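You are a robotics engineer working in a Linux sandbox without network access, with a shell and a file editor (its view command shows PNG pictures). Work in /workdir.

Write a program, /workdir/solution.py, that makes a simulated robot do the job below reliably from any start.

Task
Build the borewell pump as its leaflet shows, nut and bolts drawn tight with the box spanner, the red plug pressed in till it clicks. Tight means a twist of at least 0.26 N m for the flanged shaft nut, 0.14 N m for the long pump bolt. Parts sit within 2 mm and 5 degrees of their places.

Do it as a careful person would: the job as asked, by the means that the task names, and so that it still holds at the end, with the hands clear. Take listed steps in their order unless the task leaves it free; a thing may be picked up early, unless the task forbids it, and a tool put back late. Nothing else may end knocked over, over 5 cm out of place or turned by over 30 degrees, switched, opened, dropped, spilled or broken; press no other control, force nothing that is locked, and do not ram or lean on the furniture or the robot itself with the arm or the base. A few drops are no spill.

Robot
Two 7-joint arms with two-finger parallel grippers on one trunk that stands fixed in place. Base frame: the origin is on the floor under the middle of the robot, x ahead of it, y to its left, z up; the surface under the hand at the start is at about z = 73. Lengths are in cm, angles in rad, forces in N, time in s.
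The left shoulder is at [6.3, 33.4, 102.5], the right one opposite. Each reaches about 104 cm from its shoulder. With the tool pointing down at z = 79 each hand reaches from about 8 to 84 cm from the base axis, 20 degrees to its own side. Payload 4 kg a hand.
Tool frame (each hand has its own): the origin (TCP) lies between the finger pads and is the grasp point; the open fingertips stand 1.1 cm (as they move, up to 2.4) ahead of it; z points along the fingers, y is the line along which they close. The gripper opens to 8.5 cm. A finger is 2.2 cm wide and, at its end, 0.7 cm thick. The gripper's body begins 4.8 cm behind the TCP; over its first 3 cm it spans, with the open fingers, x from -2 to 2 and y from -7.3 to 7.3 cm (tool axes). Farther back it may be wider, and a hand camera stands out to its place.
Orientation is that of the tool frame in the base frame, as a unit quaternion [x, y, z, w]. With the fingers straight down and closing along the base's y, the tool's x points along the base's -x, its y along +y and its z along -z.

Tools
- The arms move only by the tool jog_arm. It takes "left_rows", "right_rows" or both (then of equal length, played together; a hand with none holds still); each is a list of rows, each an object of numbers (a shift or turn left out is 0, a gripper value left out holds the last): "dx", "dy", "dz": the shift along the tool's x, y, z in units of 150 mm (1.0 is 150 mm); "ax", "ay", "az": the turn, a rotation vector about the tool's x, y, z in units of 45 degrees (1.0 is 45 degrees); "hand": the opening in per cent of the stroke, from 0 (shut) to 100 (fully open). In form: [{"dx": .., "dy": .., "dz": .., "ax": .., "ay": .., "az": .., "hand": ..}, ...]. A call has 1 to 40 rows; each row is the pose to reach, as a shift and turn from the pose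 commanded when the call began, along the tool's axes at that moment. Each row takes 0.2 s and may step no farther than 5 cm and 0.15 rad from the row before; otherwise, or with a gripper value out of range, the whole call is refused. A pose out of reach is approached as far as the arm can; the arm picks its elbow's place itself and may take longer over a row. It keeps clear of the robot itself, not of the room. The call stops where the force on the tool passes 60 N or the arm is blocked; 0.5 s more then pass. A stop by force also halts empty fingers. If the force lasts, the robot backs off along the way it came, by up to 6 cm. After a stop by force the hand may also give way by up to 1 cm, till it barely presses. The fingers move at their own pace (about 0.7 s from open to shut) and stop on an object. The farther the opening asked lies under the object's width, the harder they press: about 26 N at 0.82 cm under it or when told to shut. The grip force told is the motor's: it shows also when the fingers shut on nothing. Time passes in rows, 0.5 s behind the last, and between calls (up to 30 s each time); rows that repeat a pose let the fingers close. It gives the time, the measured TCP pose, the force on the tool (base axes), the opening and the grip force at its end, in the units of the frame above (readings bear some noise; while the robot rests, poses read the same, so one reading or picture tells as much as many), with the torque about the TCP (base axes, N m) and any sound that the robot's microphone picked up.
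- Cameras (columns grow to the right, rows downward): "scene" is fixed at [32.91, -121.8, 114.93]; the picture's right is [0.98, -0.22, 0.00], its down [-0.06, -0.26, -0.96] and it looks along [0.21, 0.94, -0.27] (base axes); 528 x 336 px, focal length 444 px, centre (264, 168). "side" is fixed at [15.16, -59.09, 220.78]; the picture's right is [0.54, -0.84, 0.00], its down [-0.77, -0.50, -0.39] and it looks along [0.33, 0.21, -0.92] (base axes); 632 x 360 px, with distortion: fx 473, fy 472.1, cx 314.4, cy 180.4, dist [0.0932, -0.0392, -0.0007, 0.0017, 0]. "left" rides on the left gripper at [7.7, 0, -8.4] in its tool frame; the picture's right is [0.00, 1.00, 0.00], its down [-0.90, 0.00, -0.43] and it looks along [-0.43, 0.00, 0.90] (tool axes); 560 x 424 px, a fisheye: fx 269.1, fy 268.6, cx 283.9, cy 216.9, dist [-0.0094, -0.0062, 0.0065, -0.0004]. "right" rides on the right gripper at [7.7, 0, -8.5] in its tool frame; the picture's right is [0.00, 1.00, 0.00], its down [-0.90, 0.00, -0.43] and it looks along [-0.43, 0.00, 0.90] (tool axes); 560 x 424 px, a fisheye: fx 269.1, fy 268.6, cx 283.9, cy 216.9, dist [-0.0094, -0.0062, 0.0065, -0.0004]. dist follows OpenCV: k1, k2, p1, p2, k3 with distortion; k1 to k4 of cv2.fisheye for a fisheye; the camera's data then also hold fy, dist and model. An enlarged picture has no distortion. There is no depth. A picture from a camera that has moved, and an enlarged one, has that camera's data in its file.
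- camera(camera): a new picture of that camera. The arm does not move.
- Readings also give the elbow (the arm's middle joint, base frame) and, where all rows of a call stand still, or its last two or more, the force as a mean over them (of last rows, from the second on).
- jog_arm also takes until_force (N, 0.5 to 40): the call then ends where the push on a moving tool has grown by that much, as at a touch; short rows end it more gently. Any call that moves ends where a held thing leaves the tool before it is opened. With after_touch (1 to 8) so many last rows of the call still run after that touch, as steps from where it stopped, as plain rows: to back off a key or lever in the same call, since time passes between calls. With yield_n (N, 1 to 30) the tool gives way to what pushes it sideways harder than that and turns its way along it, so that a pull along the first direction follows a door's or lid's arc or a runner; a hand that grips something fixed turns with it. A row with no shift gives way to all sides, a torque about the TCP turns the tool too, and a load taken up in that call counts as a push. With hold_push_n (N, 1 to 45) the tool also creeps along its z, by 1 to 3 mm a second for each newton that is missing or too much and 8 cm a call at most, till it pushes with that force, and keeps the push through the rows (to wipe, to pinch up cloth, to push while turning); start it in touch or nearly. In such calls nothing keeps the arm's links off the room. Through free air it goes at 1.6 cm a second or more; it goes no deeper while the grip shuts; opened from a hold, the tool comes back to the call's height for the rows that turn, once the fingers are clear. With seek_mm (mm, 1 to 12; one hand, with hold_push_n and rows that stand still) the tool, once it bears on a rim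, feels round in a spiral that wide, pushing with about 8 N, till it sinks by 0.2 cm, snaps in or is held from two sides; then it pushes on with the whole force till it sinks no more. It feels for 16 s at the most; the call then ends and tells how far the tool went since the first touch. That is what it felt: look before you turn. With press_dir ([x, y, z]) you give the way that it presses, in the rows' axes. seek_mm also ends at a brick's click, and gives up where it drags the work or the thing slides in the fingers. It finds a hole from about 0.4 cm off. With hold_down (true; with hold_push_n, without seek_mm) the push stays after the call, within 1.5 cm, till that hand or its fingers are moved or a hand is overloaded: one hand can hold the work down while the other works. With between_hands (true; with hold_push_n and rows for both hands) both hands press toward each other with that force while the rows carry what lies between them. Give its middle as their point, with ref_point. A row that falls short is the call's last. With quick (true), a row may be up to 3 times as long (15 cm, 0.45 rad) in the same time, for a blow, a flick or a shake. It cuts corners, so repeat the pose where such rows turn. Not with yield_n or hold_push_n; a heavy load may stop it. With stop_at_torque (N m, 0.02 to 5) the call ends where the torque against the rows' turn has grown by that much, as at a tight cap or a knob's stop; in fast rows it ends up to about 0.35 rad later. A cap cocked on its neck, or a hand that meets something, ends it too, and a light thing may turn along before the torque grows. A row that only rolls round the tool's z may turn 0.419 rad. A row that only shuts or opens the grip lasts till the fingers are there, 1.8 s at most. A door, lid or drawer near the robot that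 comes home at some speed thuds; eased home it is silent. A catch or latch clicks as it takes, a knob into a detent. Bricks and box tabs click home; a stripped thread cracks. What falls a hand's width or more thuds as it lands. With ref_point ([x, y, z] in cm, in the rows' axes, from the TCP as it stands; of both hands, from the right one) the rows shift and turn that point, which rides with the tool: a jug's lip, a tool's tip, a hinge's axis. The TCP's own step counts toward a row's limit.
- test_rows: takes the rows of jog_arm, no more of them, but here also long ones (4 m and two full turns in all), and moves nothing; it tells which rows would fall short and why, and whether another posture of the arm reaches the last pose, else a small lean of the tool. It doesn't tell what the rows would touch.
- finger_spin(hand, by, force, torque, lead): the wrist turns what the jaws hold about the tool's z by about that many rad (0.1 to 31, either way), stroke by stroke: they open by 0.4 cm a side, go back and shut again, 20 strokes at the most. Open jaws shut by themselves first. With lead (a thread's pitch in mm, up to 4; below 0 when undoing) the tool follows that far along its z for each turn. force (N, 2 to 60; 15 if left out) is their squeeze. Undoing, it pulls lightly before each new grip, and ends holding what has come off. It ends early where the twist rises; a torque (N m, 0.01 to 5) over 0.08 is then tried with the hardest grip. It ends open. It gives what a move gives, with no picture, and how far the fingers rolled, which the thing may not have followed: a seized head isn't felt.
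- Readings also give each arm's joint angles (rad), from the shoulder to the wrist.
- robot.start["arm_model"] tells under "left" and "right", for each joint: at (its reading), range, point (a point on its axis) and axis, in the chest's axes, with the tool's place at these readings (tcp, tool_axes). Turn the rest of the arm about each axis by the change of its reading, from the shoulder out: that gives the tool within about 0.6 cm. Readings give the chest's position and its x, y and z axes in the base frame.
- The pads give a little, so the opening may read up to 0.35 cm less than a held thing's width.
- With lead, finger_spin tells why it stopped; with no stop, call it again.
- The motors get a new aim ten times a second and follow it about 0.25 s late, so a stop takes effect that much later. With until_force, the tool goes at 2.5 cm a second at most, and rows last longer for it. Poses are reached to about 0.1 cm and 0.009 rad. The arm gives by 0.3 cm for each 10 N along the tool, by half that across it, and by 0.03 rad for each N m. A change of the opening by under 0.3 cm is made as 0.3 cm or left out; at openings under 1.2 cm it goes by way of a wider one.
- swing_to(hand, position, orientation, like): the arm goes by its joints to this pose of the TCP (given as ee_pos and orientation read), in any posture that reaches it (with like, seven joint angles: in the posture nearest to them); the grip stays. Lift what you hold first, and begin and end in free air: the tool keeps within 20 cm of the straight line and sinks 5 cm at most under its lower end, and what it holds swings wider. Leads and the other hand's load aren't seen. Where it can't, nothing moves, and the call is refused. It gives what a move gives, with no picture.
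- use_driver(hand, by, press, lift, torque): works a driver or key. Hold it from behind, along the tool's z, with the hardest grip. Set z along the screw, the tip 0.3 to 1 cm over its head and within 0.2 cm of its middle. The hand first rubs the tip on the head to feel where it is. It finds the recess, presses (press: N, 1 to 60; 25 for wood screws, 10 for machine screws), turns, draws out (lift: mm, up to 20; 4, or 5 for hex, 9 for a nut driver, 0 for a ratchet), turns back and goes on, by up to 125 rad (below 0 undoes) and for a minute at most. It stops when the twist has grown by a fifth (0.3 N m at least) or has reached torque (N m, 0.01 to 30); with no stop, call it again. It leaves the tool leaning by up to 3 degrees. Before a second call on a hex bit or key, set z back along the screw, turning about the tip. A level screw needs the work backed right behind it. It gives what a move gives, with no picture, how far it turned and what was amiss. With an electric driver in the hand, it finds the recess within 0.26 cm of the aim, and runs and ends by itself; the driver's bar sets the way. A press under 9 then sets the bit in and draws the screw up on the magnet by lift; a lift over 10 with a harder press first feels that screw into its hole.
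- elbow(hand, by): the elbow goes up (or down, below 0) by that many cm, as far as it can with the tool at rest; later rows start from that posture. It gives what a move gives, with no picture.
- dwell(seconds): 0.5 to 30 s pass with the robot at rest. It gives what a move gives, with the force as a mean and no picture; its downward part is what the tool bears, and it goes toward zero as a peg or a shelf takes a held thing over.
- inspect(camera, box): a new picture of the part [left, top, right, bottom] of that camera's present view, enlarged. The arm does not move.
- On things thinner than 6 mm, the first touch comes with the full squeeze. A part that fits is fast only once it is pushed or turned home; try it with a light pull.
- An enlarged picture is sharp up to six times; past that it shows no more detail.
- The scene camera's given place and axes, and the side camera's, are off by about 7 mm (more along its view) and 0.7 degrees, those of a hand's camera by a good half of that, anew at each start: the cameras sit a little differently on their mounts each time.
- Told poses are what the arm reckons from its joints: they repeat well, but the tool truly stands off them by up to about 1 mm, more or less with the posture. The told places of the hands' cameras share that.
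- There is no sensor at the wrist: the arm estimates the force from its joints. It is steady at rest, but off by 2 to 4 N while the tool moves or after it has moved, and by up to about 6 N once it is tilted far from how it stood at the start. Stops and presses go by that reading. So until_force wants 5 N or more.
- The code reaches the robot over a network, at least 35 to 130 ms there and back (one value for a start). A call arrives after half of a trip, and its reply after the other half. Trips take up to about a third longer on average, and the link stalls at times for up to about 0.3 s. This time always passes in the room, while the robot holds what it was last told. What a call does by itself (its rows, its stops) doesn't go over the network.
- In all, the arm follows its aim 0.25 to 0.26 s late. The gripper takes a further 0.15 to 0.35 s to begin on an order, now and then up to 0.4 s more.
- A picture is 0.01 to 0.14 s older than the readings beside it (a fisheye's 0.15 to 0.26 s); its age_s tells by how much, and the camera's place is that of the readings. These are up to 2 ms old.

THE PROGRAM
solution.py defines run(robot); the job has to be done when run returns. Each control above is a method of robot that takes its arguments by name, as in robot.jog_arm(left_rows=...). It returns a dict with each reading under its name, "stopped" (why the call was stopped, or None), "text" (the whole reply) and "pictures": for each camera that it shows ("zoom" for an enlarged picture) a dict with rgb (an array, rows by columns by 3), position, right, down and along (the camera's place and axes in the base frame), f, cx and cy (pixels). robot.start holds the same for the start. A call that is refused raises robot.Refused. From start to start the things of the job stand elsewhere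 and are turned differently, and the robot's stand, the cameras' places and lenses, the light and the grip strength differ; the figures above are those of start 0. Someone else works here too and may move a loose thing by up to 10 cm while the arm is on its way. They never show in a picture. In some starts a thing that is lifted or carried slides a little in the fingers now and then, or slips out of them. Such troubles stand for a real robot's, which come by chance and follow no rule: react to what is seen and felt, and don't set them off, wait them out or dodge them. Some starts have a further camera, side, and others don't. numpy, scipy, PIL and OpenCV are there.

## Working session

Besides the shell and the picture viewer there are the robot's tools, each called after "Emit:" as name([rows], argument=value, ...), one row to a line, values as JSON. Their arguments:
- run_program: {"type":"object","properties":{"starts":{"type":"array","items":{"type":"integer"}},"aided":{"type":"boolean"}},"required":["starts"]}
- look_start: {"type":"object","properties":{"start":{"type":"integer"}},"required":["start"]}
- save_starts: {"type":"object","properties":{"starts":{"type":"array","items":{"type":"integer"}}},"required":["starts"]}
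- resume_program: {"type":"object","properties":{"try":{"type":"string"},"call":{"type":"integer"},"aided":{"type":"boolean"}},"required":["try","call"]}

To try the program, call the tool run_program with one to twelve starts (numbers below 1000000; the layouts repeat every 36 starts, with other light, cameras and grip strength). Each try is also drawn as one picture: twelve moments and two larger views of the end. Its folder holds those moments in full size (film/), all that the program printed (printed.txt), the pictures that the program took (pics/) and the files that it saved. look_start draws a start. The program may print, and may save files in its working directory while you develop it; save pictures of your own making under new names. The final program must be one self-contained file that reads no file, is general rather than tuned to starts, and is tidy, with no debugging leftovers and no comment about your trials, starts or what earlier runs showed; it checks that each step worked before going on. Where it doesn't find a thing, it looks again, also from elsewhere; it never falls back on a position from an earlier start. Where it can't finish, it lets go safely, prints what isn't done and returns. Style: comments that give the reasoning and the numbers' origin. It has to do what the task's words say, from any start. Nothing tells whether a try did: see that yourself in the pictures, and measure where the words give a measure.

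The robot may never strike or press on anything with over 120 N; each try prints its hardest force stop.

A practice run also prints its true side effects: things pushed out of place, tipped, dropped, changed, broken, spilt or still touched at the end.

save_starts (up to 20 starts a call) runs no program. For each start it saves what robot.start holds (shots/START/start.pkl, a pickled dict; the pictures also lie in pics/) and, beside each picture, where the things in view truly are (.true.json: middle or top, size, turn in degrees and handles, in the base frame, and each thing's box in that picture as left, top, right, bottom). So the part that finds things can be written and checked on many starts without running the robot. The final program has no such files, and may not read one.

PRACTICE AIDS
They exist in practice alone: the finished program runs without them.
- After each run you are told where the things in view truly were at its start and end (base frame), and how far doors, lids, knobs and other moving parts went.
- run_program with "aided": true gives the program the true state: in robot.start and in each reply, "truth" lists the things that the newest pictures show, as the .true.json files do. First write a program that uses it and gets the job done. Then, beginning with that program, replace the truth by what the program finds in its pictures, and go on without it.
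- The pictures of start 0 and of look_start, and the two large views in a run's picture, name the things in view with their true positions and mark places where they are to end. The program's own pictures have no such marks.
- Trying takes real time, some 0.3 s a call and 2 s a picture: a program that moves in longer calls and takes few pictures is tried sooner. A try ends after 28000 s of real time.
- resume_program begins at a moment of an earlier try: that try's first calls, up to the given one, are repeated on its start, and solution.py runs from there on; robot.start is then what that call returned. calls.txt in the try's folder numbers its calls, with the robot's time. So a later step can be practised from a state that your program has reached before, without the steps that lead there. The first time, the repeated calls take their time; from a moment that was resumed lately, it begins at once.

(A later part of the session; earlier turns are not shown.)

```bash
cd /workdir && cat src/a_head.py src/b_vision.py src/c_shapes.py
```

```text
"""Builds the borewell pump of the leaflet."""
import itertools
import math

import cv2
import numpy as np
from scipy.optimize import least_squares
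from scipy.spatial.transform import Rotation

UP = np.array([0.0, 0.0, 1.0])
DEG = math.pi / 180


class Trouble(Exception):
    """A step cannot be done; the text says why."""


class Slipped(Trouble):
    """What the fingers held has left them."""


class Blocked(Trouble):
    """The arm cannot get to a pose; another one may do."""


# ---------------------------------------------------------------- poses

def spin(vector):
    return Rotation.from_rotvec(vector).as_matrix()


def about_z(angle):
    return spin(UP * angle)


def wrap(angle, period=2 * math.pi):
    return (angle + period / 2) % period - period / 2


def unit(v):
    return v / (np.linalg.norm(v, axis=-1, keepdims=True) + 1e-12)


def level(heading):
    return np.array([math.cos(heading), math.sin(heading), 0.0])


def swing_onto(a, b):
    """The least turn that takes the unit vector a to b."""
    axis = np.cross(a, b)
    if np.linalg.norm(axis) < 1e-9:
        axis = np.cross(a, [0.6, 0.8, 0.0])
    return spin(unit(axis) * math.atan2(np.linalg.norm(np.cross(a, b)), a @ b))


class Pose:
    """A place p and axes R (columns). a @ b chains poses; a(points) maps points out of a."""

    def __init__(self, p, R=None):
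        self.p = np.array(p, float)
        self.R = np.eye(3) if R is None else np.array(R, float)

    def __matmul__(self, other):
        return Pose(self.p + self.R @ other.p, self.R @ other.R)

    def __call__(self, points):
        return np.asarray(points, float) @ self.R.T + self.p

    def inv(self):
        return Pose(-self.R.T @ self.p, self.R.T)

    def moved(self, shift):
        return Pose(self.p + shift, self.R)

    def nudged(self, by):
        """Shifted by by[:3] and turned on the spot by the rotation vector by[3:]."""
        return Pose(self.p + by[:3], spin(by[3:]) @ self.R)

    def beyond(self, other):
        """The shift and turn that nudge the other pose onto this one."""
        return np.r_[self.p - other.p, Rotation.from_matrix(self.R @ other.R.T).as_rotvec()]

    def turned(self, R, pivot):
        return Pose(pivot + R @ (self.p - pivot), R @ self.R)

    @property
    def yaw(self):
        return math.atan2(self.R[1, 0], self.R[0, 0])

    @property
    def tilt(self):
        return math.acos(np.clip(self.R[2, 2], -1, 1))


def hand_axes(heading, lean):
    """Tool axes with the camera's side toward `heading` and the fingers leaning that way."""
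    out = level(heading)
    x = out * math.cos(lean) + UP * math.sin(lean)
    z = out * math.sin(lean) - UP * math.cos(lean)
    return np.column_stack([x, np.cross(z, x), z])


def fingertip(opening):
    """How far the fingertips stand ahead of the TCP: they swing on links 5.7 cm long, from
    1.1 cm when open to 2.4 cm when shut."""
    return math.sqrt(5.715 ** 2 - (min(opening, 8.5) / 2 - 0.56) ** 2) - 3.26


# ---------------------------------------------------------------- fitting shapes to pictures

DARK = 25  # Grey levels added before colours are compared by ratio, to drown the grain of dark areas.
FAINT = 0.035  # A relative colour step of this size is as likely grain or wood as a part's edge.


class Shape:
    """The edges of a thing in its own frame, and the solids that hide them from a camera."""

    def __init__(self, gap=0.12):
        self.gap = gap
        # Per edge point: its place, the edge's direction, and a place just off the surface.
        self.pts, self.tan, self.off = np.zeros((3, 0, 3))
        self.solids, self.boxes, self.walls, self.lumps = [], [], [], []

    def add(self, pts, tan, out):
        self.pts, self.tan = np.vstack([self.pts, pts]), np.vstack([self.tan, tan])
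        self.off = np.vstack([self.off, pts + 0.035 * out])
        return self

    def ring(self, r, z, at=(0, 0), out=(1, 1)):
        a = np.linspace(0, 2 * math.pi, int(np.clip(6.3 * r / self.gap, 20, 90)), endpoint=False)
        radial = np.c_[np.cos(a), np.sin(a), 0 * a]
        return self.add(np.r_[at, z] + r * radial, np.cross(UP, radial), out[0] * radial + out[1] * UP)

    def line(self, a, b, out):
        n = int(np.clip(np.linalg.norm(np.subtract(b, a)) / self.gap, 4, 30))
        pts = a + np.outer(np.arange(1, n + 1) / (n + 1), np.subtract(b, a))
        return self.add(pts, np.tile(unit(np.subtract(b, a)), (n, 1)), np.array(out))

    def loop(self, corners, out=(1, 1)):
        """A level polygon, its corners given counter-clockwise."""
        for a, b in zip(corners, np.roll(corners, -1, axis=0)):
            self.line(a, b, out[0] * np.cross(unit(b - a), UP) + out[1] * UP)
        return self

    def hexagon(self, flats, z, at=(0, 0), phase=0.0, out=(1, 1)):
        return self.loop(hex_corners(flats, z, at, phase), out)

    def solid(self, profile, at=(0, 0)):
        """A turned body from its (radius, height) outline, rastered at 0.1 mm."""
        outline = np.array([corner[:2] for corner in profile], float)
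        low = outline[:, 1].min() - 0.01
        cells = np.round((outline - [0, low]) * 100).astype(np.int32)
        grid = np.zeros((cells[:, 1].max() + 2, cells[:, 0].max() + 2), np.uint8)
        self.solids.append((cv2.fillPoly(grid, [cells], 1) > 0, low, at))
        return self

    def turned(self, profile, at=(0, 0)):
        """A turned body, outlined counter-clockwise. Each corner gives a ring (bar those with a
        third entry, which hardly show), and each outer wall a silhouette."""
        outline = np.array([corner[:2] for corner in profile], float)
        sides = unit(outline - np.roll(outline, 1, axis=0))
        for i, (r, z) in enumerate(outline):
            run = sides[i] + sides[(i + 1) % len(sides)]
            if r > 0 and len(profile[i]) == 2:
                self.ring(r, z, at, (run[1], -run[0]))
            if r == outline[i - 1, 0] > 0 and z - outline[i - 1, 1] > 0.45:
                self.walls.append((r, outline[i - 1, 1], z, at))
        return self.solid(profile, at)

    def screen(self, low, high):
        """A box that only hides edges."""
        self.boxes.append((np.array(low), np.array(high)))
        return self

    def block(self, low, high):
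        """A box, by the edges of its top."""
        (x0, y0, _), (x1, y1, z) = low, high
        return self.screen(low, high).loop(np.array([(x0, y0, z), (x1, y0, z), (x1, y1, z), (x0, y1, z)]))

    def lump(self, middle, half, bevel):
        """A box with bevelled edges, of which only the outline shows."""
        signs = np.stack(np.meshgrid(*[(-1, 1)] * 3), -1).reshape(-1, 1, 3)
        self.lumps.append((middle + signs * (np.array(half) - bevel * (1 - np.eye(3)))).reshape(-1, 3))
        return self.screen(np.subtract(middle, half) + bevel / 2 + 0.02, np.add(middle, half) - bevel / 2 - 0.02)

    def stacked(self, other, z):
        """Adds another shape, raised by z."""
        up = z * UP
        self.pts, self.off = np.vstack([self.pts, other.pts + up]), np.vstack([self.off, other.off + up])
        self.tan = np.vstack([self.tan, other.tan])
        self.solids += [(grid, low + z, at) for grid, low, at in other.solids]
        self.walls += [(r, z0 + z, z1 + z, at) for r, z0, z1, at in other.walls]
        return self

    def edges(self, eye):
        """The edge points and their directions that can be seen from `eye` (own frame)."""
        pts, tan, off = [self.pts], [self.tan], [self.off]
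        for r, z0, z1, at in self.walls:
            out = eye[:2] - at
            if np.linalg.norm(out) > 1.5 * r:
                z = np.linspace(z0, z1, int(np.clip((z1 - z0) / self.gap, 4, 60)))[1:-1]
                for side in (-1, 1):
                    radial = level(math.atan2(out[1], out[0]) + side * math.acos(r / np.linalg.norm(out)))
                    pts.append(np.r_[at, 0] + r * radial + np.outer(z, UP))
                    tan.append(np.tile(UP, (len(z), 1)))
                    off.append(pts[-1] + 0.035 * radial)
        for corners in self.lumps:
            rays = (corners - eye) @ swing_onto(UP, unit(corners.mean(0) - eye))
            rim = corners[cv2.convexHull(np.float32(rays[:, :2] / rays[:, 2:]), returnPoints=False).ravel()]
            for a, b in zip(rim, np.roll(rim, 1, axis=0)):
                pts.append(np.linspace(a, b, int(np.linalg.norm(b - a) / self.gap) + 2)[1:-1])
                tan.append(np.tile(unit(b - a), (len(pts[-1]), 1)))
                off.append(pts[-1])
        seen = ~self.hides(np.vstack(off), eye)
        return np.vstack(pts)[seen], np.vstack(tan)[seen]

    def hides(self, pts, eye):
        steps = np.r_[np.arange(0.05, 2.5, 0.07), np.arange(2.5, 15, 0.25)].astype(np.float32)
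        x, y, z = (pts.T.astype(np.float32)[..., None]
                   + unit(eye - pts).T.astype(np.float32)[..., None] * steps)
        hidden = np.zeros(len(pts), bool)
        for grid, low, at in self.solids:
            col = np.minimum(np.hypot(x - at[0], y - at[1]) * 100 + 0.5, grid.shape[1] - 1)
            row = np.clip((z - low) * 100 + 0.5, 0, grid.shape[0] - 1)
            hidden |= grid[row.astype(np.int32), col.astype(np.int32)].any(1)
        for low, high in self.boxes:
            hidden |= crosses_box(pts, eye, low, high)
        return hidden


def hex_corners(flats, z, at=(0, 0), phase=0.0):
    a = phase + np.arange(6) * math.pi / 3
    r = flats / math.sqrt(3)
    return np.c_[at[0] + r * np.cos(a), at[1] + r * np.sin(a), z + 0 * a]


def crosses_box(pts, eye, low, high):
    d = eye - pts
    d = np.where(np.abs(d) < 1e-9, 1e-9, d)
    a, b = (low - pts) / d, (high - pts) / d
    return np.maximum(np.minimum(a, b).max(1), 0) < np.minimum(np.maximum(a, b).min(1), 1)


def gripper_boxes(opening):
    """Boxes in the tool frame round the pads, their links and the body, which block the view."""
    h, tip = opening / 2, fingertip(opening)
    boxes = [((-2, -7.5, -15), (2, 7.5, -4.7))]
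    for half, y0, y1, z0, z1 in ((1.17, h - 0.05, h + 1.4, tip - 3.9, tip + 0.07),
                                 (2.0, min(h, 0.5 * h + 0.3), h + 3.4, -4.8, tip - 3.7)):
        boxes += [((-half, y0, z0), (half, y1, z1)), ((-half, -y1, z0), (half, -y0, z1))]
    return np.array(boxes, float)


class View:
    """One picture of a hand camera. `fix` is how the camera truly sits against its told pose."""

    def __init__(self, picture, fix=None, tool=None, opening=8.5):
        self.rgb = np.asarray(picture['rgb'])
        axes = np.column_stack([picture['right'], picture['down'], picture['along']])
        self.told = Pose(picture['position'], Rotation.from_matrix(axes).as_matrix())
        self.cam = self.told if fix is None else self.told @ fix
        self.f = np.array([picture['f'], picture.get('fy', picture['f'])], float)
        # The told centre counts from the corner of the first pixel, arrays from its middle.
        self.centre = np.array([picture['cx'], picture['cy']], float) - 0.5
        self.dist = picture['dist'] if picture.get('model') == 'fisheye' else None
        self.tool, self.opening, self.screen = tool, opening, None  # A screen is a shape and pose in the way.
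        self.size = np.array(self.rgb.shape[1::-1])
        self.soft, self.fields = {}, {}

    def project(self, pts, cam=None):
        x = (cam or self.cam).inv()(pts)
        if self.dist is None:
            return x[..., :2] / np.maximum(x[..., 2:], 0.1) * self.f + self.centre
        r = np.hypot(x[..., 0], x[..., 1]) + 1e-9
        t = np.arctan2(r, x[..., 2])
        t = t * (1 + sum(k * t ** (2 * i + 2) for i, k in enumerate(self.dist)))
        return x[..., :2] * (t / r)[..., None] * self.f + self.centre

    def scale(self, point):
        """Pixels per cm at a point."""
        d = self.cam.inv()(point)
        return self.f[0] / max(d[2] if self.dist is None else np.linalg.norm(d), 1.0)

    def shows(self, pts):
        uv = self.project(pts)
        seen = ((uv > 4) & (uv < self.size - 5)).all(1)
        if self.tool is not None:
            back = self.tool.inv()
            for low, high in gripper_boxes(self.opening):
                seen &= ~crosses_box(back(pts), back(self.cam.p), low, high)
        if self.screen is not None:
            shape, pose = self.screen
            seen &= ~shape.hides(pose.inv()(pts), pose.inv()(self.cam.p))
        return seen

    def smooth(self, blur):
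        if blur not in self.soft:
            self.soft[blur] = cv2.GaussianBlur(self.rgb.astype(np.float32), (0, 0), blur) + DARK
        return self.soft[blur]

    def edge_points(self, shape, pose):
        pts, tan = shape.edges(pose.inv()(self.cam.p))
        seen = self.shows(pose(pts))
        return pts[seen], tan[seen]

    def normals(self, pose, pts, tan):
        uv = self.project(pose(pts))
        along = unit(self.project(pose(pts + 0.01 * tan)) - uv)
        return uv, np.c_[-along[:, 1], along[:, 0]]

    def slopes(self, pose, pts):
        """How the pixels of a thing's points move as its pose is nudged (points x 2 x 6)."""
        world = pose(pts)
        shift = np.stack([self.project(world + 0.01 * e) - self.project(world) for e in np.eye(3)], -1) * 100
        return np.dstack([shift, np.cross((world - pose.p)[:, None], shift)])

    def contrast(self, uv, normal, offsets, blur):
        """The colour step across each model edge at the given offsets from it, as a share of
        the brightness there, so that an edge counts the same in dim and in bright light."""
        along = np.c_[normal[:, 1], -normal[:, 0]]
        sides = []
        for side in (-0.6 * blur, 0.6 * blur):
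            at = uv[:, None] + normal[:, None] * (offsets + side)[:, None]
            sides.append(sum(cv2.remap(self.smooth(blur), np.float32(at + along[:, None] * slide * blur),
                                       None, cv2.INTER_LINEAR, borderMode=cv2.BORDER_REPLICATE)
                             for slide in (-1.5, 0, 1.5)))
        return np.linalg.norm((sides[1] - sides[0]) / sides[0].mean(1, keepdims=True), axis=2)

    def match(self, uv, normal, reach, blur):
        """For each model edge point the offset to the likeliest picture edge, and its weight."""
        step = max(0.5, reach / 10)
        offsets = np.arange(-round(reach / step) - 1, round(reach / step) + 2) * step
        c = self.contrast(uv, normal, offsets, blur)
        a, b, d = c[:, :-2], c[:, 1:-1], c[:, 2:]
        firm = b ** 2 / (b ** 2 + FAINT ** 2)
        merit = ((b >= a) & (b > d)) * firm * b ** 0.3 * np.exp(-(offsets[1:-1] / reach) ** 2 * 1.5)
        pick = np.arange(len(uv)), merit.argmax(1)
        between = 0.5 * (a - d)[pick] / np.minimum((a - 2 * b + d)[pick], -1e-9)
        return offsets[1:-1][pick[1]] + np.clip(between, -0.5, 0.5) * step, firm[pick] * (merit[pick] > 0)


def edge_field(image, blur):
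    """Per pixel a complex number: its size (0 to 1) tells how sure an edge is there, its angle is
    twice that of the edge's normal. A strong edge counts little more than a clear one."""
    gx, gy = (cv2.Sobel(np.log(image), cv2.CV_32F, *d) * (0.15 * blur) for d in ((1, 0), (0, 1)))
    size = np.sqrt((gx * gx + gy * gy).sum(2)) + 1e-9
    return ((gx + 1j * gy) ** 2).sum(2) / size / (size + 3 * FAINT)


def slide(view, shape, pose, span, spread):
    """Slides the shape's outline over the picture by up to `span` cm, in the two ways that its
    leeway makes likeliest; gives the best score and pose."""
    pts, tan = view.edge_points(shape, pose)
    if len(pts) < 15:
        return 0.0, pose
    keep = np.linspace(0, len(pts) - 1, min(len(pts), 260)).astype(int)
    uv, normal = view.normals(pose, pts[keep], tan[keep])
    slopes = view.slopes(pose, pts[keep]) @ spread
    ways = np.linalg.pinv(slopes.mean(0))
    ways /= np.linalg.norm(slopes @ ways, axis=1).max(0)  # Each moves the fastest point by one pixel.
    scale = view.scale(pose(pts.mean(0)))
    step = max(1.0, 0.035 * scale, span * scale / 30)
    blur = max(1.0, round(1.6 * step) / 2)
    if blur not in view.fields:
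        view.fields[blur] = np.pad(edge_field(view.smooth(blur), blur), 1)
    n = int(span * scale / step) + 1
    grid = np.stack(np.meshgrid(*[np.arange(-n, n + 1) * step] * 2)).reshape(2, -1)
    u, v = np.clip(np.rint(uv[..., None] + slopes @ ways @ grid + 1).astype(np.int32), 0,
                   view.size[:, None] + 1).swapaxes(0, 1)
    agree = (view.fields[blur][v, u] * ((normal @ [1, -1j]) ** 2)[:, None]).real
    score = np.maximum(agree, -0.1).mean(0)
    return score.max(), pose.nudged(spread @ ways @ grid[:, score.argmax()])


class Fit:
    """A fitted pose. `score` is the share of the model's visible edges that the picture shows;
    `cov` is the covariance of its shift and turn in the base axes."""

    def __init__(self, pose, score=0.0, cov=None):
        self.pose, self.score, self.cov = pose, score, cov


def leeway(shift, turn, axes=np.eye(3), pivot=(0, 0, 0)):
    """How far a pose may be off, in cm along and degrees about the given axes, as a 6 x 6 root
    of its covariance. 0 holds that freedom fast. It turns about a point `pivot` away from it."""
    spread = np.kron(np.eye(2), axes) * np.r_[np.ones(3) * shift, np.ones(3) * turn * DEG]
    spread[:3, 3:] = np.cross(pivot, spread[3:, 3:].T).T
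    return spread


def refine(views, shape, pose, spread, start=0.08):
    """Draws the shape's edges onto those of the pictures by weighted Gauss-Newton steps.
    `start` is the distance in cm from which edges are first drawn in."""
    total = np.zeros(6)
    for stage, reach_cm in enumerate((start, start * 0.7, 0.045, 0.03, 0.02, 0.02)):
        if stage % 2 == 0:
            seen = [view.edge_points(shape, pose) for view in views]
        rows, misses, weights, gates = [], [], [], []
        for view, (pts, tan) in zip(views, seen):
            if len(pts) < 15:
                continue
            reach = max(1.6, reach_cm * view.scale(pose(pts.mean(0))))
            uv, normal = view.normals(pose, pts, tan)
            miss, weight = view.match(uv, normal, reach, max(1.0, round(reach / 2.5) / 2))
            rows.append((normal[..., None] * view.slopes(pose, pts)).sum(1))
            misses.append(miss)
            weights.append(weight)
            gates.append(np.full(len(pts), reach / 2.5))
        if not rows:
            return Fit(pose)
        J, miss, weight, gate = np.vstack(rows) @ spread, *map(np.concatenate, (misses, weights, gates))
        step = np.zeros(6)
        for _ in range(4):
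            # Neighbouring points err together, so about ten count as one reading.
            w = weight / (1 + ((miss - J @ step) / gate) ** 2) / gate ** 2 / 10
            information = J.T @ (J * w[:, None]) + np.eye(6)
            step = np.linalg.solve(information, J.T @ (w * miss) - total)
        total += step
        pose = pose.nudged(spread @ step)
    score = (weight * np.exp(-((miss - J @ step) / (1.6 * gate)) ** 2)).mean()
    return Fit(pose, float(score), spread @ np.linalg.solve(information, spread.T))


def locate(view, shape, guesses, span, spread, keep=2):
    """The best fit near any of the guessed poses, each searched `span` cm around."""
    found = sorted((slide(view, shape, pose, span, spread) for pose in guesses), key=lambda pair: -pair[0])
    return max((refine([view], shape, pose, spread) for _, pose in found[:keep]), key=lambda fit: fit.score)


# ---------------------------------------------------------------- the things
# Outlines are (radius, height) in cm from each thing's own underside, measured on the parts.

SOCKET = [(2.4, 0.48), (2.68, 0.48), (2.77, 0), (2.9, 0)]
LUG = 4.0  # The bolts stand this far from the pump's axis.
SHANK = 15.8  # A bolt's length under its flange.
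STUD = 14.69  # The height of the shaft's threaded end.


def spigot(z):
    """The rim of a casing part whose shoulder is at z; the next part's socket goes over it."""
    return [(2.9, z), (2.645, z), (2.645, z + 0.33), (2.524, z + 0.45), (2.4, z + 0.45)]


def base_shape():
    shape = Shape(0.2).block((-4.59, -6.6, 0), (4.59, 6.6, 0.55))
    for corner in ((3.5, 5.5), (-3.5, 5.5), (-3.5, -5.5), (3.5, -5.5)):
        shape.hexagon(1.04, 1.0, corner)
    shape.turned([(0, 0.55), (2.9, 0.55, 0)] + spigot(4.5) + [(2.4, 4.2, 0), (0, 4.2)])
    for y in (-LUG, LUG):
        shape.turned([(0.31, 2.7, 0), (0.895, 2.7), (0.895, 4.1), (0.67, 4.1), (0.31, 3.75)], (0, y))
    shape.solid([(0, 3.9), (0.55, 3.9), (0.55, 13.3), (0.28, 13.7), (0.28, 14.6), (0.17, STUD), (0, STUD)])
    for corner in hex_corners(1.11, 5.0):
        shape.line(corner, corner + 8 * UP, unit(corner * [1, 1, 0]))
    shape.gap = 0.06
    return shape.hexagon(1.11, 13.3).ring(0.2, STUD)


HEAD_LUG = [(0.325, 0.5), (0.745, 0.5), (0.745, 2.6), (0.477, 2.6), (0.325, 2.44)]


def head_shape():
    shape = Shape().turned(SOCKET + [(2.9, 2.35), (2.65, 2.6), (1.64, 2.6), (1.64, 4.2), (1.4, 4.2),
                                     (1.3, 4.09), (1.3, 2.24), (2.4, 2.24, 0)])
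    for y in (-LUG, LUG):
        shape.turned(HEAD_LUG, (0, y))
    return shape


def tube_shape():
    return Shape(0.1).turned([(0.5, 0, 0), (0.835, 0), (0.835, 2.2), (0.59, 2.2), (0.59, 7.8, 0), (0.5, 7.8, 0)])


def bolt_shape():
    shape = Shape(0.06).turned([(0, 0), (0.28, 0, 0), (0.28, SHANK, 0), (0.64, SHANK), (0.64, SHANK + 0.08, 0),
                                (0.5, SHANK + 0.13, 0), (0.45, 16.55, 0), (0, 16.55)])
    for corner in hex_corners(1.0, SHANK + 0.25):
        shape.line(corner, corner + 0.5 * UP, unit(corner * [1, 1, 0]))
    shape.hexagon(1.0, 16.55).hexagon(0.91, 16.6)
    shape.gap = 0.02  # Both ends of the bright thread get much weight, or one may be taken for the other.
    shape.ring(0.3, 0.06, out=(1, 0)).ring(0.3, 1.8, out=(1, 0))
    shape.gap = 0.25
    return shape


def rack_shape():
    shape = Shape(0.25).block((-2.2, -8, 0), (2.2, 8, 4.4))
    for y, r in ((-4.6, 0.93), (1.7, 0.38), (6.2, 0.38)):
        shape.ring(r, 4.41, (0, y), (-1, 1))
    return shape


def leaflet_shape():
    """The leaflet's board: its foot runs along y, and it leans back toward x at 60 degrees."""
    shape = Shape(1.0)
    left, right, up = np.array([-1.5, 21.3, 0.05]), np.array([-1.5, -21.3, 0.05]), np.array([15, 0, 26])
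    return shape.line(left, right, UP).line(left, left + up, UP).line(right, right + up, UP)


def outline(bulk, grown=0.0):
    """Points round a bulk's foot, counter-clockwise."""
    a = (np.arange(32) + 0.5) * math.pi / 16
    out = np.c_[np.cos(a), np.sin(a), 0 * a]
    return np.sign(out) * [bulk[0], bulk[1], 0] + out * (bulk[2] + grown)


def outside(points, bulk):
    """How far points lie outside of a bulk as seen from above, in its own frame."""
    beyond = np.abs(points[..., :2]) - bulk[:2]
    return np.linalg.norm(np.maximum(beyond, 0), axis=-1) + np.minimum(beyond.max(-1), 0) - bulk[2]


class Thing:
    """One thing on the table. `loose` ones are still to be fitted, and others may move them;
    `perched` ones stand in the rack or on a peg; `begun` ones have been handled already."""
    begun = False

    def __init__(self, kind, pose, loose=False, perched=False):
        self.kind, self.pose, self.loose, self.perched = kind, pose, loose, perched

    @property
    def middle(self):
        return self.pose([0, 0, self.kind.height / 2])

    @property
    def tipped(self):
        return self.pose.tilt > 35 * DEG

    @property
    def hull(self):
        """Points round its bulk, at heights no more than 2 cm apart."""
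        foot = outline(self.kind.bulk)
        return self.pose(np.vstack(np.linspace(foot, foot + self.kind.height * UP, int(self.kind.height / 2) + 2)))

    @property
    def blocks(self):
        return [(self.pose @ Pose([*at, 0]), bulk) for at, bulk in self.kind.blocks]


class Kind:
    """One sort of thing.
    bulk: the room that it takes, a box of half sizes x and y grown by a radius, and its height.
    colour: log(red / green), log(blue / green) and log(green), each less the table's; taken so,
    they stay the same in any light. `face` is the height at which most of that colour shows.
    period: the turn in degrees after which it looks the same (0 if it is round).
    grip: the width across which the fingers take it, and the height that their tips keep.
    rests: the tilts in degrees at which it can come to rest after a fall.
    waists: heights and widths across which it can be taken when it lies so.
    more: further bulks that rise from it, each with its place."""

    def __init__(self, name, shape, bulk, colour, face, period=0, grip=(0, 0), rests=(), waists=(), more=()):
        self.name, self.shape, self.bulk, self.colour, self.face = name, shape, bulk, colour, face
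        self.period, self.radius, self.height = period * DEG, bulk[2], bulk[3]
        self.width, self.floor = grip
        self.rests, self.waists = rests, waists
        self.blocks = [((0, 0), bulk), *more]
        self.points = np.vstack([shape.pts, *shape.lumps])

    def turnings(self, pose, most):
        """The pose turned about its axis by up to `most` degrees either way, in steps of some
        1 mm at its corners: a fit draws edges in from no farther."""
        step = 2 if self.bulk[1] else 10
        count = int(most / step) if self.period else 0
        return [pose @ Pose([0, 0, 0], about_z(k * step * DEG)) for k in range(-count, count + 1)]

    def resting(self, place, R):
        """Its pose when it rests, turned by R, with its middle over a place."""
        return Pose(place - np.r_[R[:2, 2] * self.height / 2, (self.points @ R[2]).min()], R)


BROWN, STEEL = (0.24, -0.08, -0.55), (-0.13, 0.2, 0.0)
BASE = Kind('base', base_shape(), (4.6, 6.6, 0, 0.55), (0.51, 0.04, -0.75), 0.55, 180,
            more=[((0, 0), (0, LUG, 0.9, 4.1)), ((0, 0), (0, 0, 2.9, 4.95)), ((0, 0), (0, 0, 0.64, STUD))])
RACK = Kind('rack', rack_shape(), (2.2, 8, 0, 4.4), BROWN, 3.5, 180)
TRAY = Kind('tray', Shape(0.25).block((-1.57, -4.5, 0), (1.57, 4.5, 0.6)), (1.57, 4.5, 0, 0.6), BROWN, 0.6, 180)
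LEAFLET = Kind('leaflet', leaflet_shape(), (1.5, 21.3, 0, 2.6), (-0.14, 0.17, 0.5), 2.6, 90,
               more=[((8 + z * 0.29, 0), (10 - z * 0.29, 21.3, 0, z + 2)) for z in range(0, 26, 2)])
# In the hand the spanner is measured by its tube alone: its rounded handle would spoil the fit.
TUBE = tube_shape().screen((-3.3, -0.9, 7.7), (3.3, 0.9, 9.6))
HOLSTER = Shape(0.06).ring(0.93, 4.0, out=(-1, 1))  # The mouth of the hole that it stands in.
SPANNER = Kind('spanner', tube_shape().lump((0, 0, 8.7), (3.2, 0.775, 0.89), 0.35),
               (3.2, 0.8, 0, 9.6), (0.08, -0.68, 0.2), 8.9, 180, (1.6, 6.8), [90], [(8.7, 6.4)])
WASHER = Kind('washer', Shape().turned([(0.69, 0), (1.5, 0), (1.5, 0.4), (0.756, 0.4, 0), (0.69, 0.32)]),
              (0, 0, 1.5, 0.4), (0.62, 0, -0.45), 0.4, 0, (3.0, -0.6), [90], [(0.2, 3.0)])
IMPELLER = Kind('impeller',
                Shape().turned([(0.6, 0, 0), (1.3, 0), (1.3, 0.5), (2.25, 0.5), (2.25, 1.2), (0.9, 1.2),
                                (0.9, 2.0), (0.6, 2.0, 0)]).hexagon(1.16, 2.0, out=(-1, 1)),
                (0, 0, 2.25, 2.0), (-0.14, 0.22, -0.85), 1.0, 60, (4.5, 0.12), [90, 180], [(0.85, 4.5)])
BOWL = Kind('bowl', Shape().turned(SOCKET + spigot(2.0)).turned([(1, 1.49), (2.11, 1.49), (2.11, 1.6), (1, 1.6)]),
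            (0, 0, 2.9, 2.45), (-0.09, 0.055, 0.28), 1.5, 0, (5.8, 0.25), [90, 180], [(1.0, 5.8)])
SLEEVE = Kind('sleeve', Shape().turned([(0.72, 0), (0.945, 0), (0.945, 1.2), (0.748, 1.2), (0.668, 1.1)]),
              (0, 0, 0.945, 1.2), BROWN, 0.7, 0, (1.89, 0.12), [90], [(0.6, 1.89)])
NUT = Kind('nut', Shape(0.06).turned([(0.31, 0), (0.95, 0), (0.95, 0.11), (0.875, 0.23), (0.5, 0.23, 0),
                                      (0.5, 1.0, 0), (0.31, 1.0)]).hexagon(1.0, 1.0),
           (0, 0, 0.95, 1.0), STEEL, 0.3, 60, (1.0, 0.33), [116, 180], [(0.06, 1.9)])
VALVE = Kind('valve body', Shape().turned(SOCKET + spigot(3.4) + [(2.4, 3.3, 0), (1.48, 3.3), (1.35, 3.17),
                                                                  (1.35, 2.8), (2.4, 2.8, 0)]),
             (0, 0, 2.9, 3.85), STEEL, 2.4, 0, (5.8, 0.9), [90, 180], [(1.7, 5.8)])
POPPET = Kind('poppet',
              Shape().turned([(0, 0), (1.135, 0), (1.29, 0.15), (1.29, 0.6), (1.9, 0.6), (1.9, 0.8), (1.805, 0.8),
                              (1.805, 0.94), (1.65, 1.1), (0.64, 1.1), (0.64, 2.48), (0.54, 2.6), (0, 2.6)]),
              (0, 0, 1.9, 2.6), (-0.54, 0.69, -0.57), 1.0, 0, (1.28, 1.25), [127, 180], [(0.7, 3.8)])
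HEAD = Kind('head', head_shape(), (0, 1.85, 2.9, 4.2), (0.12, -0.2, -0.35), 1.8, 180, (3.28, 2.75),
            [90, 124, 180], [(1.2, 5.8), (3.9, 3.28)])
EYE = Shape(0.04).turned(HEAD_LUG)
PLUG = Kind('plug', Shape().turned([(0, 0), (1.25, 0), (1.25, 0.65), (1.8, 0.65), (1.8, 1.6), (1.65, 1.75), (0, 1.75)]),
            (0, 0, 1.8, 1.75), (0.88, 0.16, -0.55), 1.3, 0, (3.6, 0.25), [50, 90, 180], [(1.1, 3.6)])
BOLT = Kind('bolt', bolt_shape(), (0, 0, 0.64, 16.6), STEEL, 16.6, 60, (1.28, SHANK - 0.75), [91.3], [(SHANK, 1.28)])
LONG = (BOLT, SPANNER)
```

```bash
cd /workdir && cat src/d_hand.py src/e_calib.py src/f_survey.py src/g_room.py
```

```text
# ---------------------------------------------------------------- one arm

UPPER_ARM, FOREARM, WRIST = 42.07, 31.43, 30.95  # Link lengths of the arm model; the last ends at the TCP.
STROKE = 8.5
PLUMB = 25.5 * DEG  # With the fingers leaning this much, the hand's camera looks straight down.


class Hand:
    """An arm with its gripper and camera. `pose` is where the tool was last sent or seen: rows
    are reckoned from it, so that the noise of the readings stays out of the moves."""

    def __init__(self, robot, side):
        self.robot, self.side = robot, side
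        self.read(robot.start)
        self.pose = self.measured
        self.lens = View(robot.start['pictures'][side])
        self.mounts = [self.measured.inv() @ self.lens.told]
        self.fix = Pose([0, 0, 0])
        self.chest = Pose(robot.start['chest position'], np.transpose(robot.start['chest axes']))
        self.model = {key: np.array(value, float) for key, value in robot.start['arm_model'][side].items()}
        self.shoulder = self.chest(self.model['point'][1])
        self.inward = -np.sign(self.shoulder[1])  # Headings grow toward the other arm by this sign.

    def read(self, reply):
        def own(key):
            return np.array(reply[f'{self.side}_{key}'], float)
        self.reply = reply
        self.measured = Pose(own('ee_pos'), Rotation.from_quat(own('orientation')).as_matrix())
        self.force, self.torque, self.joints = own('force'), own('wrist_torque'), own('joint angles')
        self.width = float(own('gripper_width'))
        return reply

    def said(self, words):
        return words in self.reply['text']

    @property
    def mount(self):
        """The camera's told pose in the tool frame, as a mean over all pictures so far."""
        first = self.mounts[0]
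        return first.nudged(np.median([mount.beyond(first) for mount in self.mounts], axis=0))

    def bearing(self, point):
        return math.atan2(point[1] - self.shoulder[1], point[0] - self.shoulder[0])

    def heading(self, pose):
        """The way that the camera's side faces, within half a turn of straight out from the
        shoulder; the wrist's dead zone lies at that half turn."""
        out = self.bearing(pose.p)
        return out + wrap(math.atan2(pose.R[0, 1], -pose.R[1, 1]) - out)

    def bend(self, pose):
        """How far the wrist bends at this pose with the elbow up; None if it is out of reach."""
        span = pose.p - WRIST * pose.R[:, 2] - self.shoulder
        d = np.linalg.norm(span)
        if not 27 < d < UPPER_ARM + FOREARM - 0.9:  # Near full stretch the arm gets inexact.
            return None
        along = (UPPER_ARM ** 2 - FOREARM ** 2 + d * d) / (2 * d)
        elbow = span * along / d + math.sqrt(UPPER_ARM ** 2 - along ** 2) * unit(UP - span * span[2] / d ** 2)
        bend = math.acos(np.clip(unit(span - elbow) @ pose.R[:, 2], -1, 1))
        return bend if bend < 1.95 else None  # The joint ends at 2.04 rad.

    def tool_at(self, joints):
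        """The tool's pose at these joint angles, by the arm model."""
        model, pose = self.model, self.chest
        for point, axis, turn in zip(model['point'], model['axis'], joints - model['at']):
            pose = pose @ Pose([0, 0, 0]).turned(spin(axis * turn), point)
        return pose @ Pose(model['tcp'], model['tool_axes'].T)

    def posture(self, pose, like=None):
        """Joint angles for a pose, with the elbow up and all joints well within their ranges.
        Of the wrist's two ways to get there it takes the easier, or the one `like` has."""
        low, high = self.model['range'].T

        def strain(joints):
            miss = self.tool_at(joints).beyond(pose) * np.repeat([3, 100], 3)
            return np.r_[miss, joints[2], 0.5 * joints[4], (joints[4:] / 2.4) ** 4]

        seeds = [like[4:]] if like is not None else itertools.product([0], (1, -1), (2, -2))
        return min((least_squares(strain, [self.bearing(pose.p) * self.inward, 0.6, 0, 1.4, *seed], bounds=(low, high), ftol=1e-3)
                    for seed in seeds), key=lambda found: found.cost).x

    def reaches(self, poses):
        """Whether the arm, in the posture that it has now, could follow these poses."""
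        picked = np.unique(np.linspace(0, len(poses) - 1, 40).astype(int))
        text = self.robot.test_rows(**self.rows([poses[i] for i in picked]))['text']
        if 'fall short' in text: print('   TEST', self.joints.round(2), text[-200:])
        return 'fall short' not in text

    def glide(self, start, goal, step, turn=0.13):
        """Poses from start to goal, at most `step` cm and `turn` rad apart."""
        swivel = self.heading(goal) - self.heading(start)
        rest = Rotation.from_matrix(start.R.T @ about_z(-swivel) @ goal.R).as_rotvec()
        n = max(1, math.ceil(max(np.linalg.norm(goal.p - start.p) / step,
                                 (abs(swivel) + np.linalg.norm(rest)) / turn)))
        return [Pose(start.p + t * (goal.p - start.p), about_z(t * swivel) @ start.R @ spin(t * rest))
                for t in np.arange(1, n + 1) / n]

    def rows(self, poses, opening=None):
        rows = []
        for pose in poses:
            by = (self.pose.inv() @ pose).beyond(Pose([0, 0, 0])) / np.repeat([15, 45 * DEG], 3)
            rows.append(dict(zip(('dx', 'dy', 'dz', 'ax', 'ay', 'az'), by.tolist())))
            if opening is not None:
                rows[-1]['hand'] = float(np.clip(100 * opening / STROKE, 0, 100))
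        return {self.side + '_rows': rows}

    def follow(self, poses, opening=None, **options):
        """Plays the poses as rows; False if the arm was stopped or fell short."""
        for i in range(0, len(poses), 40):
            reply = self.read(self.robot.jog_arm(**self.rows(poses[i:i + 40], opening), **options))
            self.pose = poses[i:i + 40][-1]
            off = self.measured.beyond(self.pose)
            halted = reply['stopped'] or self.said('stopped in row')
            if halted or np.linalg.norm(off[:3]) > 0.6 or np.linalg.norm(off[3:]) > 0.04 or 'hold_push_n' in options:
                if not halted and 'hold_push_n' not in options: print('   OFF', off, self.joints, reply['text'].split('\n')[:2], reply['text'].split('\n')[-2:])
                self.pose = self.measured
                return False
        return True

    def move(self, goal, step=2.0, **options):
        return self.follow(self.glide(self.pose, goal, step), **options)

    def shift(self, by, step=1.0, **options):
        return self.move(self.pose.moved(by), step, **options)

    def grip(self, opening):
        self.follow([self.pose], opening)
        return self.width

    def swing(self, joints):
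        """Goes to these joint angles, in stages so short that the way is the straight one."""
        for stage in np.linspace(self.joints, joints, int(np.abs(joints - self.joints).max() / 0.9) + 2)[1:]:
            pose = self.tool_at(stage)
            self.read(self.robot.swing_to(hand=self.side, position=pose.p.tolist(), like=stage.tolist(),
                                          orientation=Rotation.from_matrix(pose.R).as_quat().tolist()))
            self.pose = self.measured
        print('   swung', self.joints.round(2), 'off %.2f' % np.abs(self.joints - joints).max())

    def aimed(self, eye, heading, lean=PLUMB):
        """The tool pose that puts the camera at `eye`."""
        R = hand_axes(heading, lean)
        return Pose(eye - R @ self.mount.p, R)

    def look(self, points=None, radius=0.0):
        """A picture; if points are given, enlarged to show `radius` cm around each."""
        # Pictures lag by up to 0.26 s, so the arm has to have been at rest for that long.
        self.read(self.robot.dwell(seconds=0.5))
        if points is None:
            picture = self.robot.camera(camera=self.side)['pictures'][self.side]
        else:
            camera = self.pose @ self.mount @ self.fix
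            size, points = self.lens.size, np.atleast_2d(points)
            at = self.lens.project(points, camera)
            around = self.lens.f[0] * radius / np.maximum(np.linalg.norm(points - camera.p, axis=1), radius)[:, None]
            low, high = (at - around).min(0), (at + around).max(0)
            half = int(np.clip((high - low).max() / 2, 40, size[1] // 2))
            u, v = np.clip((low + high) / 2, half, size - half).astype(int).tolist()
            reply = self.robot.inspect(camera=self.side, box=[u - half, v - half, u + half, v + half])
            picture = reply['pictures']['zoom']
        view = View(picture, self.fix, opening=self.width)
        self.mounts.append(self.measured.inv() @ view.told)
        self.pose = view.tool = view.told @ self.mount.inv()
        return view


def calibrate(hand, base):
    """Finds how the hand's camera truly sits, from views of the base with the hand turned and
    leaned in several ways: only the true mount makes them all agree. Gives the base's pose."""
    views = []
    for turn, lean in ((60, 25), (90, 0), (30, 48), (0, 25), (-35, 25), (-60, 48), (-70, 25), (-90, 0), (0, 0)):
        tool = hand.facing(base.p + 5 * UP, 27, turn * DEG, lean * DEG)
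        if hand.bend(tool) is not None:
            hand.travel(tool)
            views.append(hand.look(base.p + 5 * UP, 8.5))
    for span, loose in ((2.6, 0.6), (0.4, 0.3)):
        fits = []
        for view in views:
            view.cam = view.told @ hand.fix
            guesses = [base.moved(k * loose * unit(view.cam.p - base.p)) for k in range(-3, 4)]
            fit = locate(view, BASE.shape, guesses, span, leeway(loose, 1.0), 3)
            if fit.score > 0.4:
                # The told pose of the tool is itself off by some 0.5 mm and 0.07 degrees.
                noise = fit.cov + leeway(0.05, 0.07) ** 2
                fits.append((view.told, view.cam.inv() @ fit.pose, np.linalg.inv(np.linalg.cholesky(noise))))
        if len(fits) < 4:
            raise Trouble('the base does not show clearly enough to set the camera by')

        def unpack(x):
            return Pose(x[:3], spin(x[3:6])), Pose(base.p + x[6:9], about_z(base.yaw + x[9]))

        def misfit(x):
            fix, pose = unpack(x)
            prior = x[:6] / np.repeat([0.6, 0.6 * DEG], 3)  # How far the cameras are said to be off.
            return np.concatenate([prior] + [white @ (told @ fix @ seen).beyond(pose) for told, seen, white in fits])

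        hand.fix, base = unpack(least_squares(misfit, np.zeros(10), loss='soft_l1', f_scale=2).x)
    return base


# ---------------------------------------------------------------- finding things by their colour

GRAIN = 0.2  # cm per cell of the maps.


def blank(image, points, value=0):
    """Fills the hull of these pixels."""
    cv2.fillConvexPoly(image, cv2.convexHull(np.int32(np.rint(points))), value)


class Survey:
    """Maps of the table from a round of pictures, out to the reach of the arm."""

    def __init__(self, views, table):
        self.views, self.table = views, table
        self.cells = np.dstack(np.meshgrid(np.arange(15, 97, GRAIN), np.arange(-95, 40, GRAIN), 0.0))
        self.open = [np.ones(view.rgb.shape[:2], np.float32) for view in views]
        self.tints = []
        for view in views:
            log = np.log(view.smooth(0.6))
            tint = np.dstack([log[..., 0] - log[..., 1], log[..., 2] - log[..., 1], log[..., 1]])
            uv, weight = self.lookup(view, table)
            under = cv2.remap(tint, uv, None, cv2.INTER_LINEAR)
            self.tints.append(tint - np.median(under[weight > 0.1], axis=0))  # Most of it is bare table.
        # How unlike the table each pixel is: wood varies far more in brightness than in hue.
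        self.odd = [np.linalg.norm(tint / np.float32([0.03, 0.04, 0.3]), axis=2) for tint in self.tints]
        # Things are sought only on the table top: within the hull of the widest stretch of wood.
        wood = np.uint8(self.mosaic([np.float32(odd < 3) for odd in self.odd], table) > 0.6)
        stretches, _ = cv2.findContours(cv2.erode(wood, None, iterations=4), cv2.RETR_EXTERNAL, cv2.CHAIN_APPROX_NONE)
        hull = cv2.convexHull(max(stretches, key=cv2.contourArea))
        self.free = cv2.fillConvexPoly(0 * wood, hull, 1)
        self.edge = np.float32(hull * GRAIN + self.cells[0, 0, :2])

    def lookup(self, view, z):
        """The pixel of each cell at height z, and how well the view shows it."""
        places = self.cells[2::5, 2::5] + z * UP
        flat = places.reshape(-1, 3)
        weight = view.shows(flat) * np.clip(1 - np.hypot(*(flat - view.cam.p)[:, :2].T) / 42, 0, 1) ** 2
        return [cv2.resize(np.float32(a), self.cells.shape[1::-1])
                for a in (view.project(places), cv2.erode(weight.reshape(places.shape[:2]), None))]

    def mosaic(self, images, z):
        total, weights = 0, 1e-4
        for view, image, unhidden in zip(self.views, images, self.open):
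            uv, weight = self.lookup(view, z)
            weight *= cv2.remap(unhidden, uv, None, cv2.INTER_LINEAR)
            total, weights = total + weight * cv2.remap(image, uv, None, cv2.INTER_LINEAR), weights + weight
        return total / weights

    def likeness(self, colour, z):
        """Per cell, the share of the pictures in which it has this colour rather than the table's."""
        spread = np.float32(np.abs(colour) * 0.15 + [0.035, 0.035, 0.22])
        owns = [np.linalg.norm((tint - np.float32(colour)) / spread, axis=2) for tint in self.tints]
        return self.mosaic([np.clip((odd - own) / 1.5, 0, 1) * np.clip(3.2 - own, 0, 1)
                            for odd, own in zip(self.odd, owns)], z)

    def claim(self, thing):
        """Marks a thing as explained: nothing else is sought where it stands, nor in its pixels."""
        for pose, bulk in thing.blocks:
            foot = pose(outline(bulk, 0.3))
            foot = np.vstack(np.linspace(foot, np.roll(foot, 1, axis=0), 8))  # The lens bends long sides.
            corners = np.vstack([foot, foot + (bulk[3] + 0.2) * pose.R[:, 2]])
            blank(self.free, (corners - self.cells[0, 0])[:, :2] / GRAIN)
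            for view, unhidden in zip(self.views, self.open):
                blank(unhidden, view.project(corners))

    def sightings(self, kind, count=1, lift=0.0, least=0.2, bulk=None):
        """The best places where the kind's colour fills its outline (or that of another bulk)
        and bare wood surrounds it."""
        bulk, face = (bulk, bulk[3]) if bulk else (kind.bulk, kind.face)
        like = self.likeness(kind.colour, self.table + lift + face) * self.free
        around = like + 0.5 * self.mosaic([np.clip(odd - 2.5, 0, 1) for odd in self.odd], self.table) * self.free
        half = int((math.hypot(*bulk[:2]) + bulk[2] + 2.5) / GRAIN)
        grid = np.dstack(np.meshgrid(*[np.arange(-half, half + 1) * GRAIN] * 2, 0.0))
        yaws = np.arange(-45, 45 if kind is LEAFLET else 135, 4 if bulk[1] else 180) * DEG
        scores = []
        for yaw in yaws:
            local = grid @ about_z(yaw)
            out = outside(local, bulk)
            inside, band = out <= 0, (out > 0.7) & (out < 2.2)
            if kind is LEAFLET:  # Only its foot is sought; the rest of the board rises behind that.
                band &= local[..., 0] < bulk[0]
            scores.append(cv2.filter2D(like, -1, inside / inside.sum()) - cv2.filter2D(around, -1, band / band.sum()))
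        best, found = np.max(scores, axis=0), []
        while len(found) < count and best.max() > least:
            cell = np.unravel_index(best.argmax(), best.shape)
            yaw = yaws[np.argmax([score[cell] for score in scores])]
            found.append(Pose(self.cells[cell] + (self.table + lift) * UP, about_z(yaw)))
            found[-1].score = best.max()
            best[outside(found[-1].inv()(self.cells), bulk) < bulk[2] + 1] = -1
        return found

    def standing(self, kind, count):
        return [] if kind in LONG else self.sightings(kind, count)

    def fallen(self, kind, count):
        """Rough poses of things of this kind that lie on their sides."""
        flat = spin([0, kind.rests[0] * DEG, 0])
        if kind is SPANNER:  # Its handle shows best.
            return [pose @ Pose([0, -8.7, 0.8], spin([-math.pi / 2, 0, 0]))
                    for pose in self.sightings(kind, count, least=0.1, bulk=(3.2, 0.8, 0, 1.2))]
        bulk = (0, 8, 0.3, 0.6) if kind is BOLT else (0, 0, math.sqrt(kind.radius * kind.height / 2), kind.radius)
        return [kind.resting(pose.p, pose.R @ about_z(math.pi / 2) @ flat)
                for pose in self.sightings(kind, count, least=0.05, bulk=bulk)]

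    def fixture(self, kind):
        """A big thing that stays put: found by its colour, then set right by its edges."""
        for pose in self.sightings(kind):
            fits = [refine(self.views, kind.shape, pose @ Pose([0, y, 0]), leeway([1, 1, 0], [0, 0, 4]), 0.6)
                    for y in (-0.8, 0, 0.8)]
            best = max(fits, key=lambda fit: fit.score).pose
            return Thing(kind, refine(self.views, kind.shape, best, leeway([1, 1, 0], [0, 0, 4]), 0.3).pose)
        raise Trouble(f'the {kind.name} is nowhere to be seen')


# ---------------------------------------------------------------- keeping clear of things

def skin(low, high, gap):
    """Points on the faces of a box."""
    ticks = [np.linspace(a, b, int((b - a) / gap) + 2) for a, b in zip(low, high)]
    grid = np.stack(np.meshgrid(*ticks), -1).reshape(-1, 3)
    return grid[((grid == low) | (grid == high)).any(1)]


def hand_skin(opening):
    """Points on the hand, in the tool frame: finger, links and palm, then cameras and wrist."""
    h, tip = opening / 2, fingertip(opening)
    crank = 0.58 - math.asin((h - 0.56) / 5.715)  # The outer link runs from the finger's heel to a crank.
    link = np.linspace((0, h + 2.57, tip - 5.3), (0, 3.06 + 3.17 * math.cos(crank), -9 + 3.17 * math.sin(crank)), 6)
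    half = np.vstack([skin((-1.1, h, tip - 0.7), (1.1, h + 0.7, tip), 0.4),
                      skin((-1.1, h, tip - 3.8), (1.1, h + 1.3, tip - 0.7), 0.6),
                      skin((-1.4, h, tip - 5.5), (1.4, h + 3.2, tip - 3.8), 0.8),
                      *[skin(joint - (1.1, 1.8, 0.8), joint + (1.1, 0.8, 0.8), 1.2) for joint in link],
                      skin((-2, 0, -10), (2, 4.3, -4.8), 1.0), skin((-6, 0, -12.5), (-3.5, 2.5, -7.8), 1.3),
                      skin((3.5, 0, -12.8), (10.5, 1.9, -7.6), 1.3), skin((3.5, 0, -17.5), (8.7, 5.2, -12.8), 1.3)])
    wrist = [outline((0, 0, 4.8)) - z * UP for z in np.arange(9.5, WRIST + 5, 1.3)]
    return np.vstack([half, half * [1, -1, 1], *wrist])


def grasp_skin(width):
    """Points on the hand both as it comes down round a thing of this width and as it holds it."""
    return np.vstack([hand_skin(width + GAPE), hand_skin(width)])


GAPE = 1.6  # The jaws come down this much wider than the thing.
FIST = hand_skin(0)
RUN_UP = 0.5  # A push begins this far from the part.


def pushes(kind):
    """Tool poses from which the shut fingertips push a part, standing at the origin, along x.
    They keep a flat side ahead and may lean over the part; the straightest come first."""
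    pads = FIST[:, 2] > fingertip(0) - 3.7
    for fore, side in sorted(itertools.product((0, 15, 30, 40, 48, 55), (0, -10, 10, -20, 20, -33, 33)), key=np.linalg.norm):
        for quarter in range(4):
            R = spin([0, fore * DEG, 0]) @ spin([side * DEG, 0, 0]) @ hand_axes(quarter * 90 * DEG, 0)
            pose = Pose([0, 0, 0.3 - (FIST @ R[2]).min()], R)  # The hand stays 3 mm over the table.
            pose = pose.moved(-pose([0, 0, (1.0 - pose.p[2]) / R[2, 2]]) * [1, 1, 0])  # Centred 1 cm up.
            x, y, z = pose(FIST).T
            if pads[z.argmin()]:
                touch = x[pads & (z < kind.height + 0.3)].max() + kind.radius  # The part's middle as it is pushed.
                if (np.hypot(x - touch - RUN_UP / 2, y) > kind.radius + RUN_UP)[~pads & (z < kind.height + 0.3)].all():
                    yield pose.moved([-touch - RUN_UP, 0, 0])


class Room:
    """The things on the table. All of them stand on it, so a map of heights tells what is free."""
    CORNER, CELLS = np.array([-10.0, -130.0]), (1100, 750)

    def __init__(self):
        self.table = 73.0  # As told; the base's measured place replaces it.
        self.edge = None  # The outline of the table top, as far as it was seen.
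        self.things = []

    def inside(self, point):
        """How far a place lies within the table top."""
        return cv2.pointPolygonTest(self.edge, (float(point[0]), float(point[1])), True)

    def heights(self, margin, floor=0.0, but=None):
        """The map, with each thing grown by a margin and nothing lower than `floor` over the table.
        Tall things are grown wider still: they may lean by 2 degrees."""
        tops = np.full(self.CELLS, self.table + floor, np.float32)
        blocks = []
        for pose, bulk in (block for thing in self.things if thing is not but for block in thing.blocks):
            foot = outline(bulk, margin + 0.035 * max(bulk[3] * pose.R[2, 2] - 5, 0))
            blocks.append(pose(np.vstack([foot - margin * UP, foot + (bulk[3] + margin) * UP])))
        for corners in sorted(blocks, key=lambda corners: corners[:, 2].max()):
            if corners[:, 2].max() > self.table + floor:
                blank(tops, (corners[:, :2] - self.CORNER) / GRAIN, corners[:, 2].max())
        return tops

    def shortfall(self, tops, points):
        """By how much the points have to rise to clear the map."""
        col, row = np.clip(np.rint((points[:, :2] - self.CORNER) / GRAIN), 0, np.array(self.CELLS[::-1]) - 1).astype(int).T
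        return (tops[row, col] - points[:, 2]).max()
```

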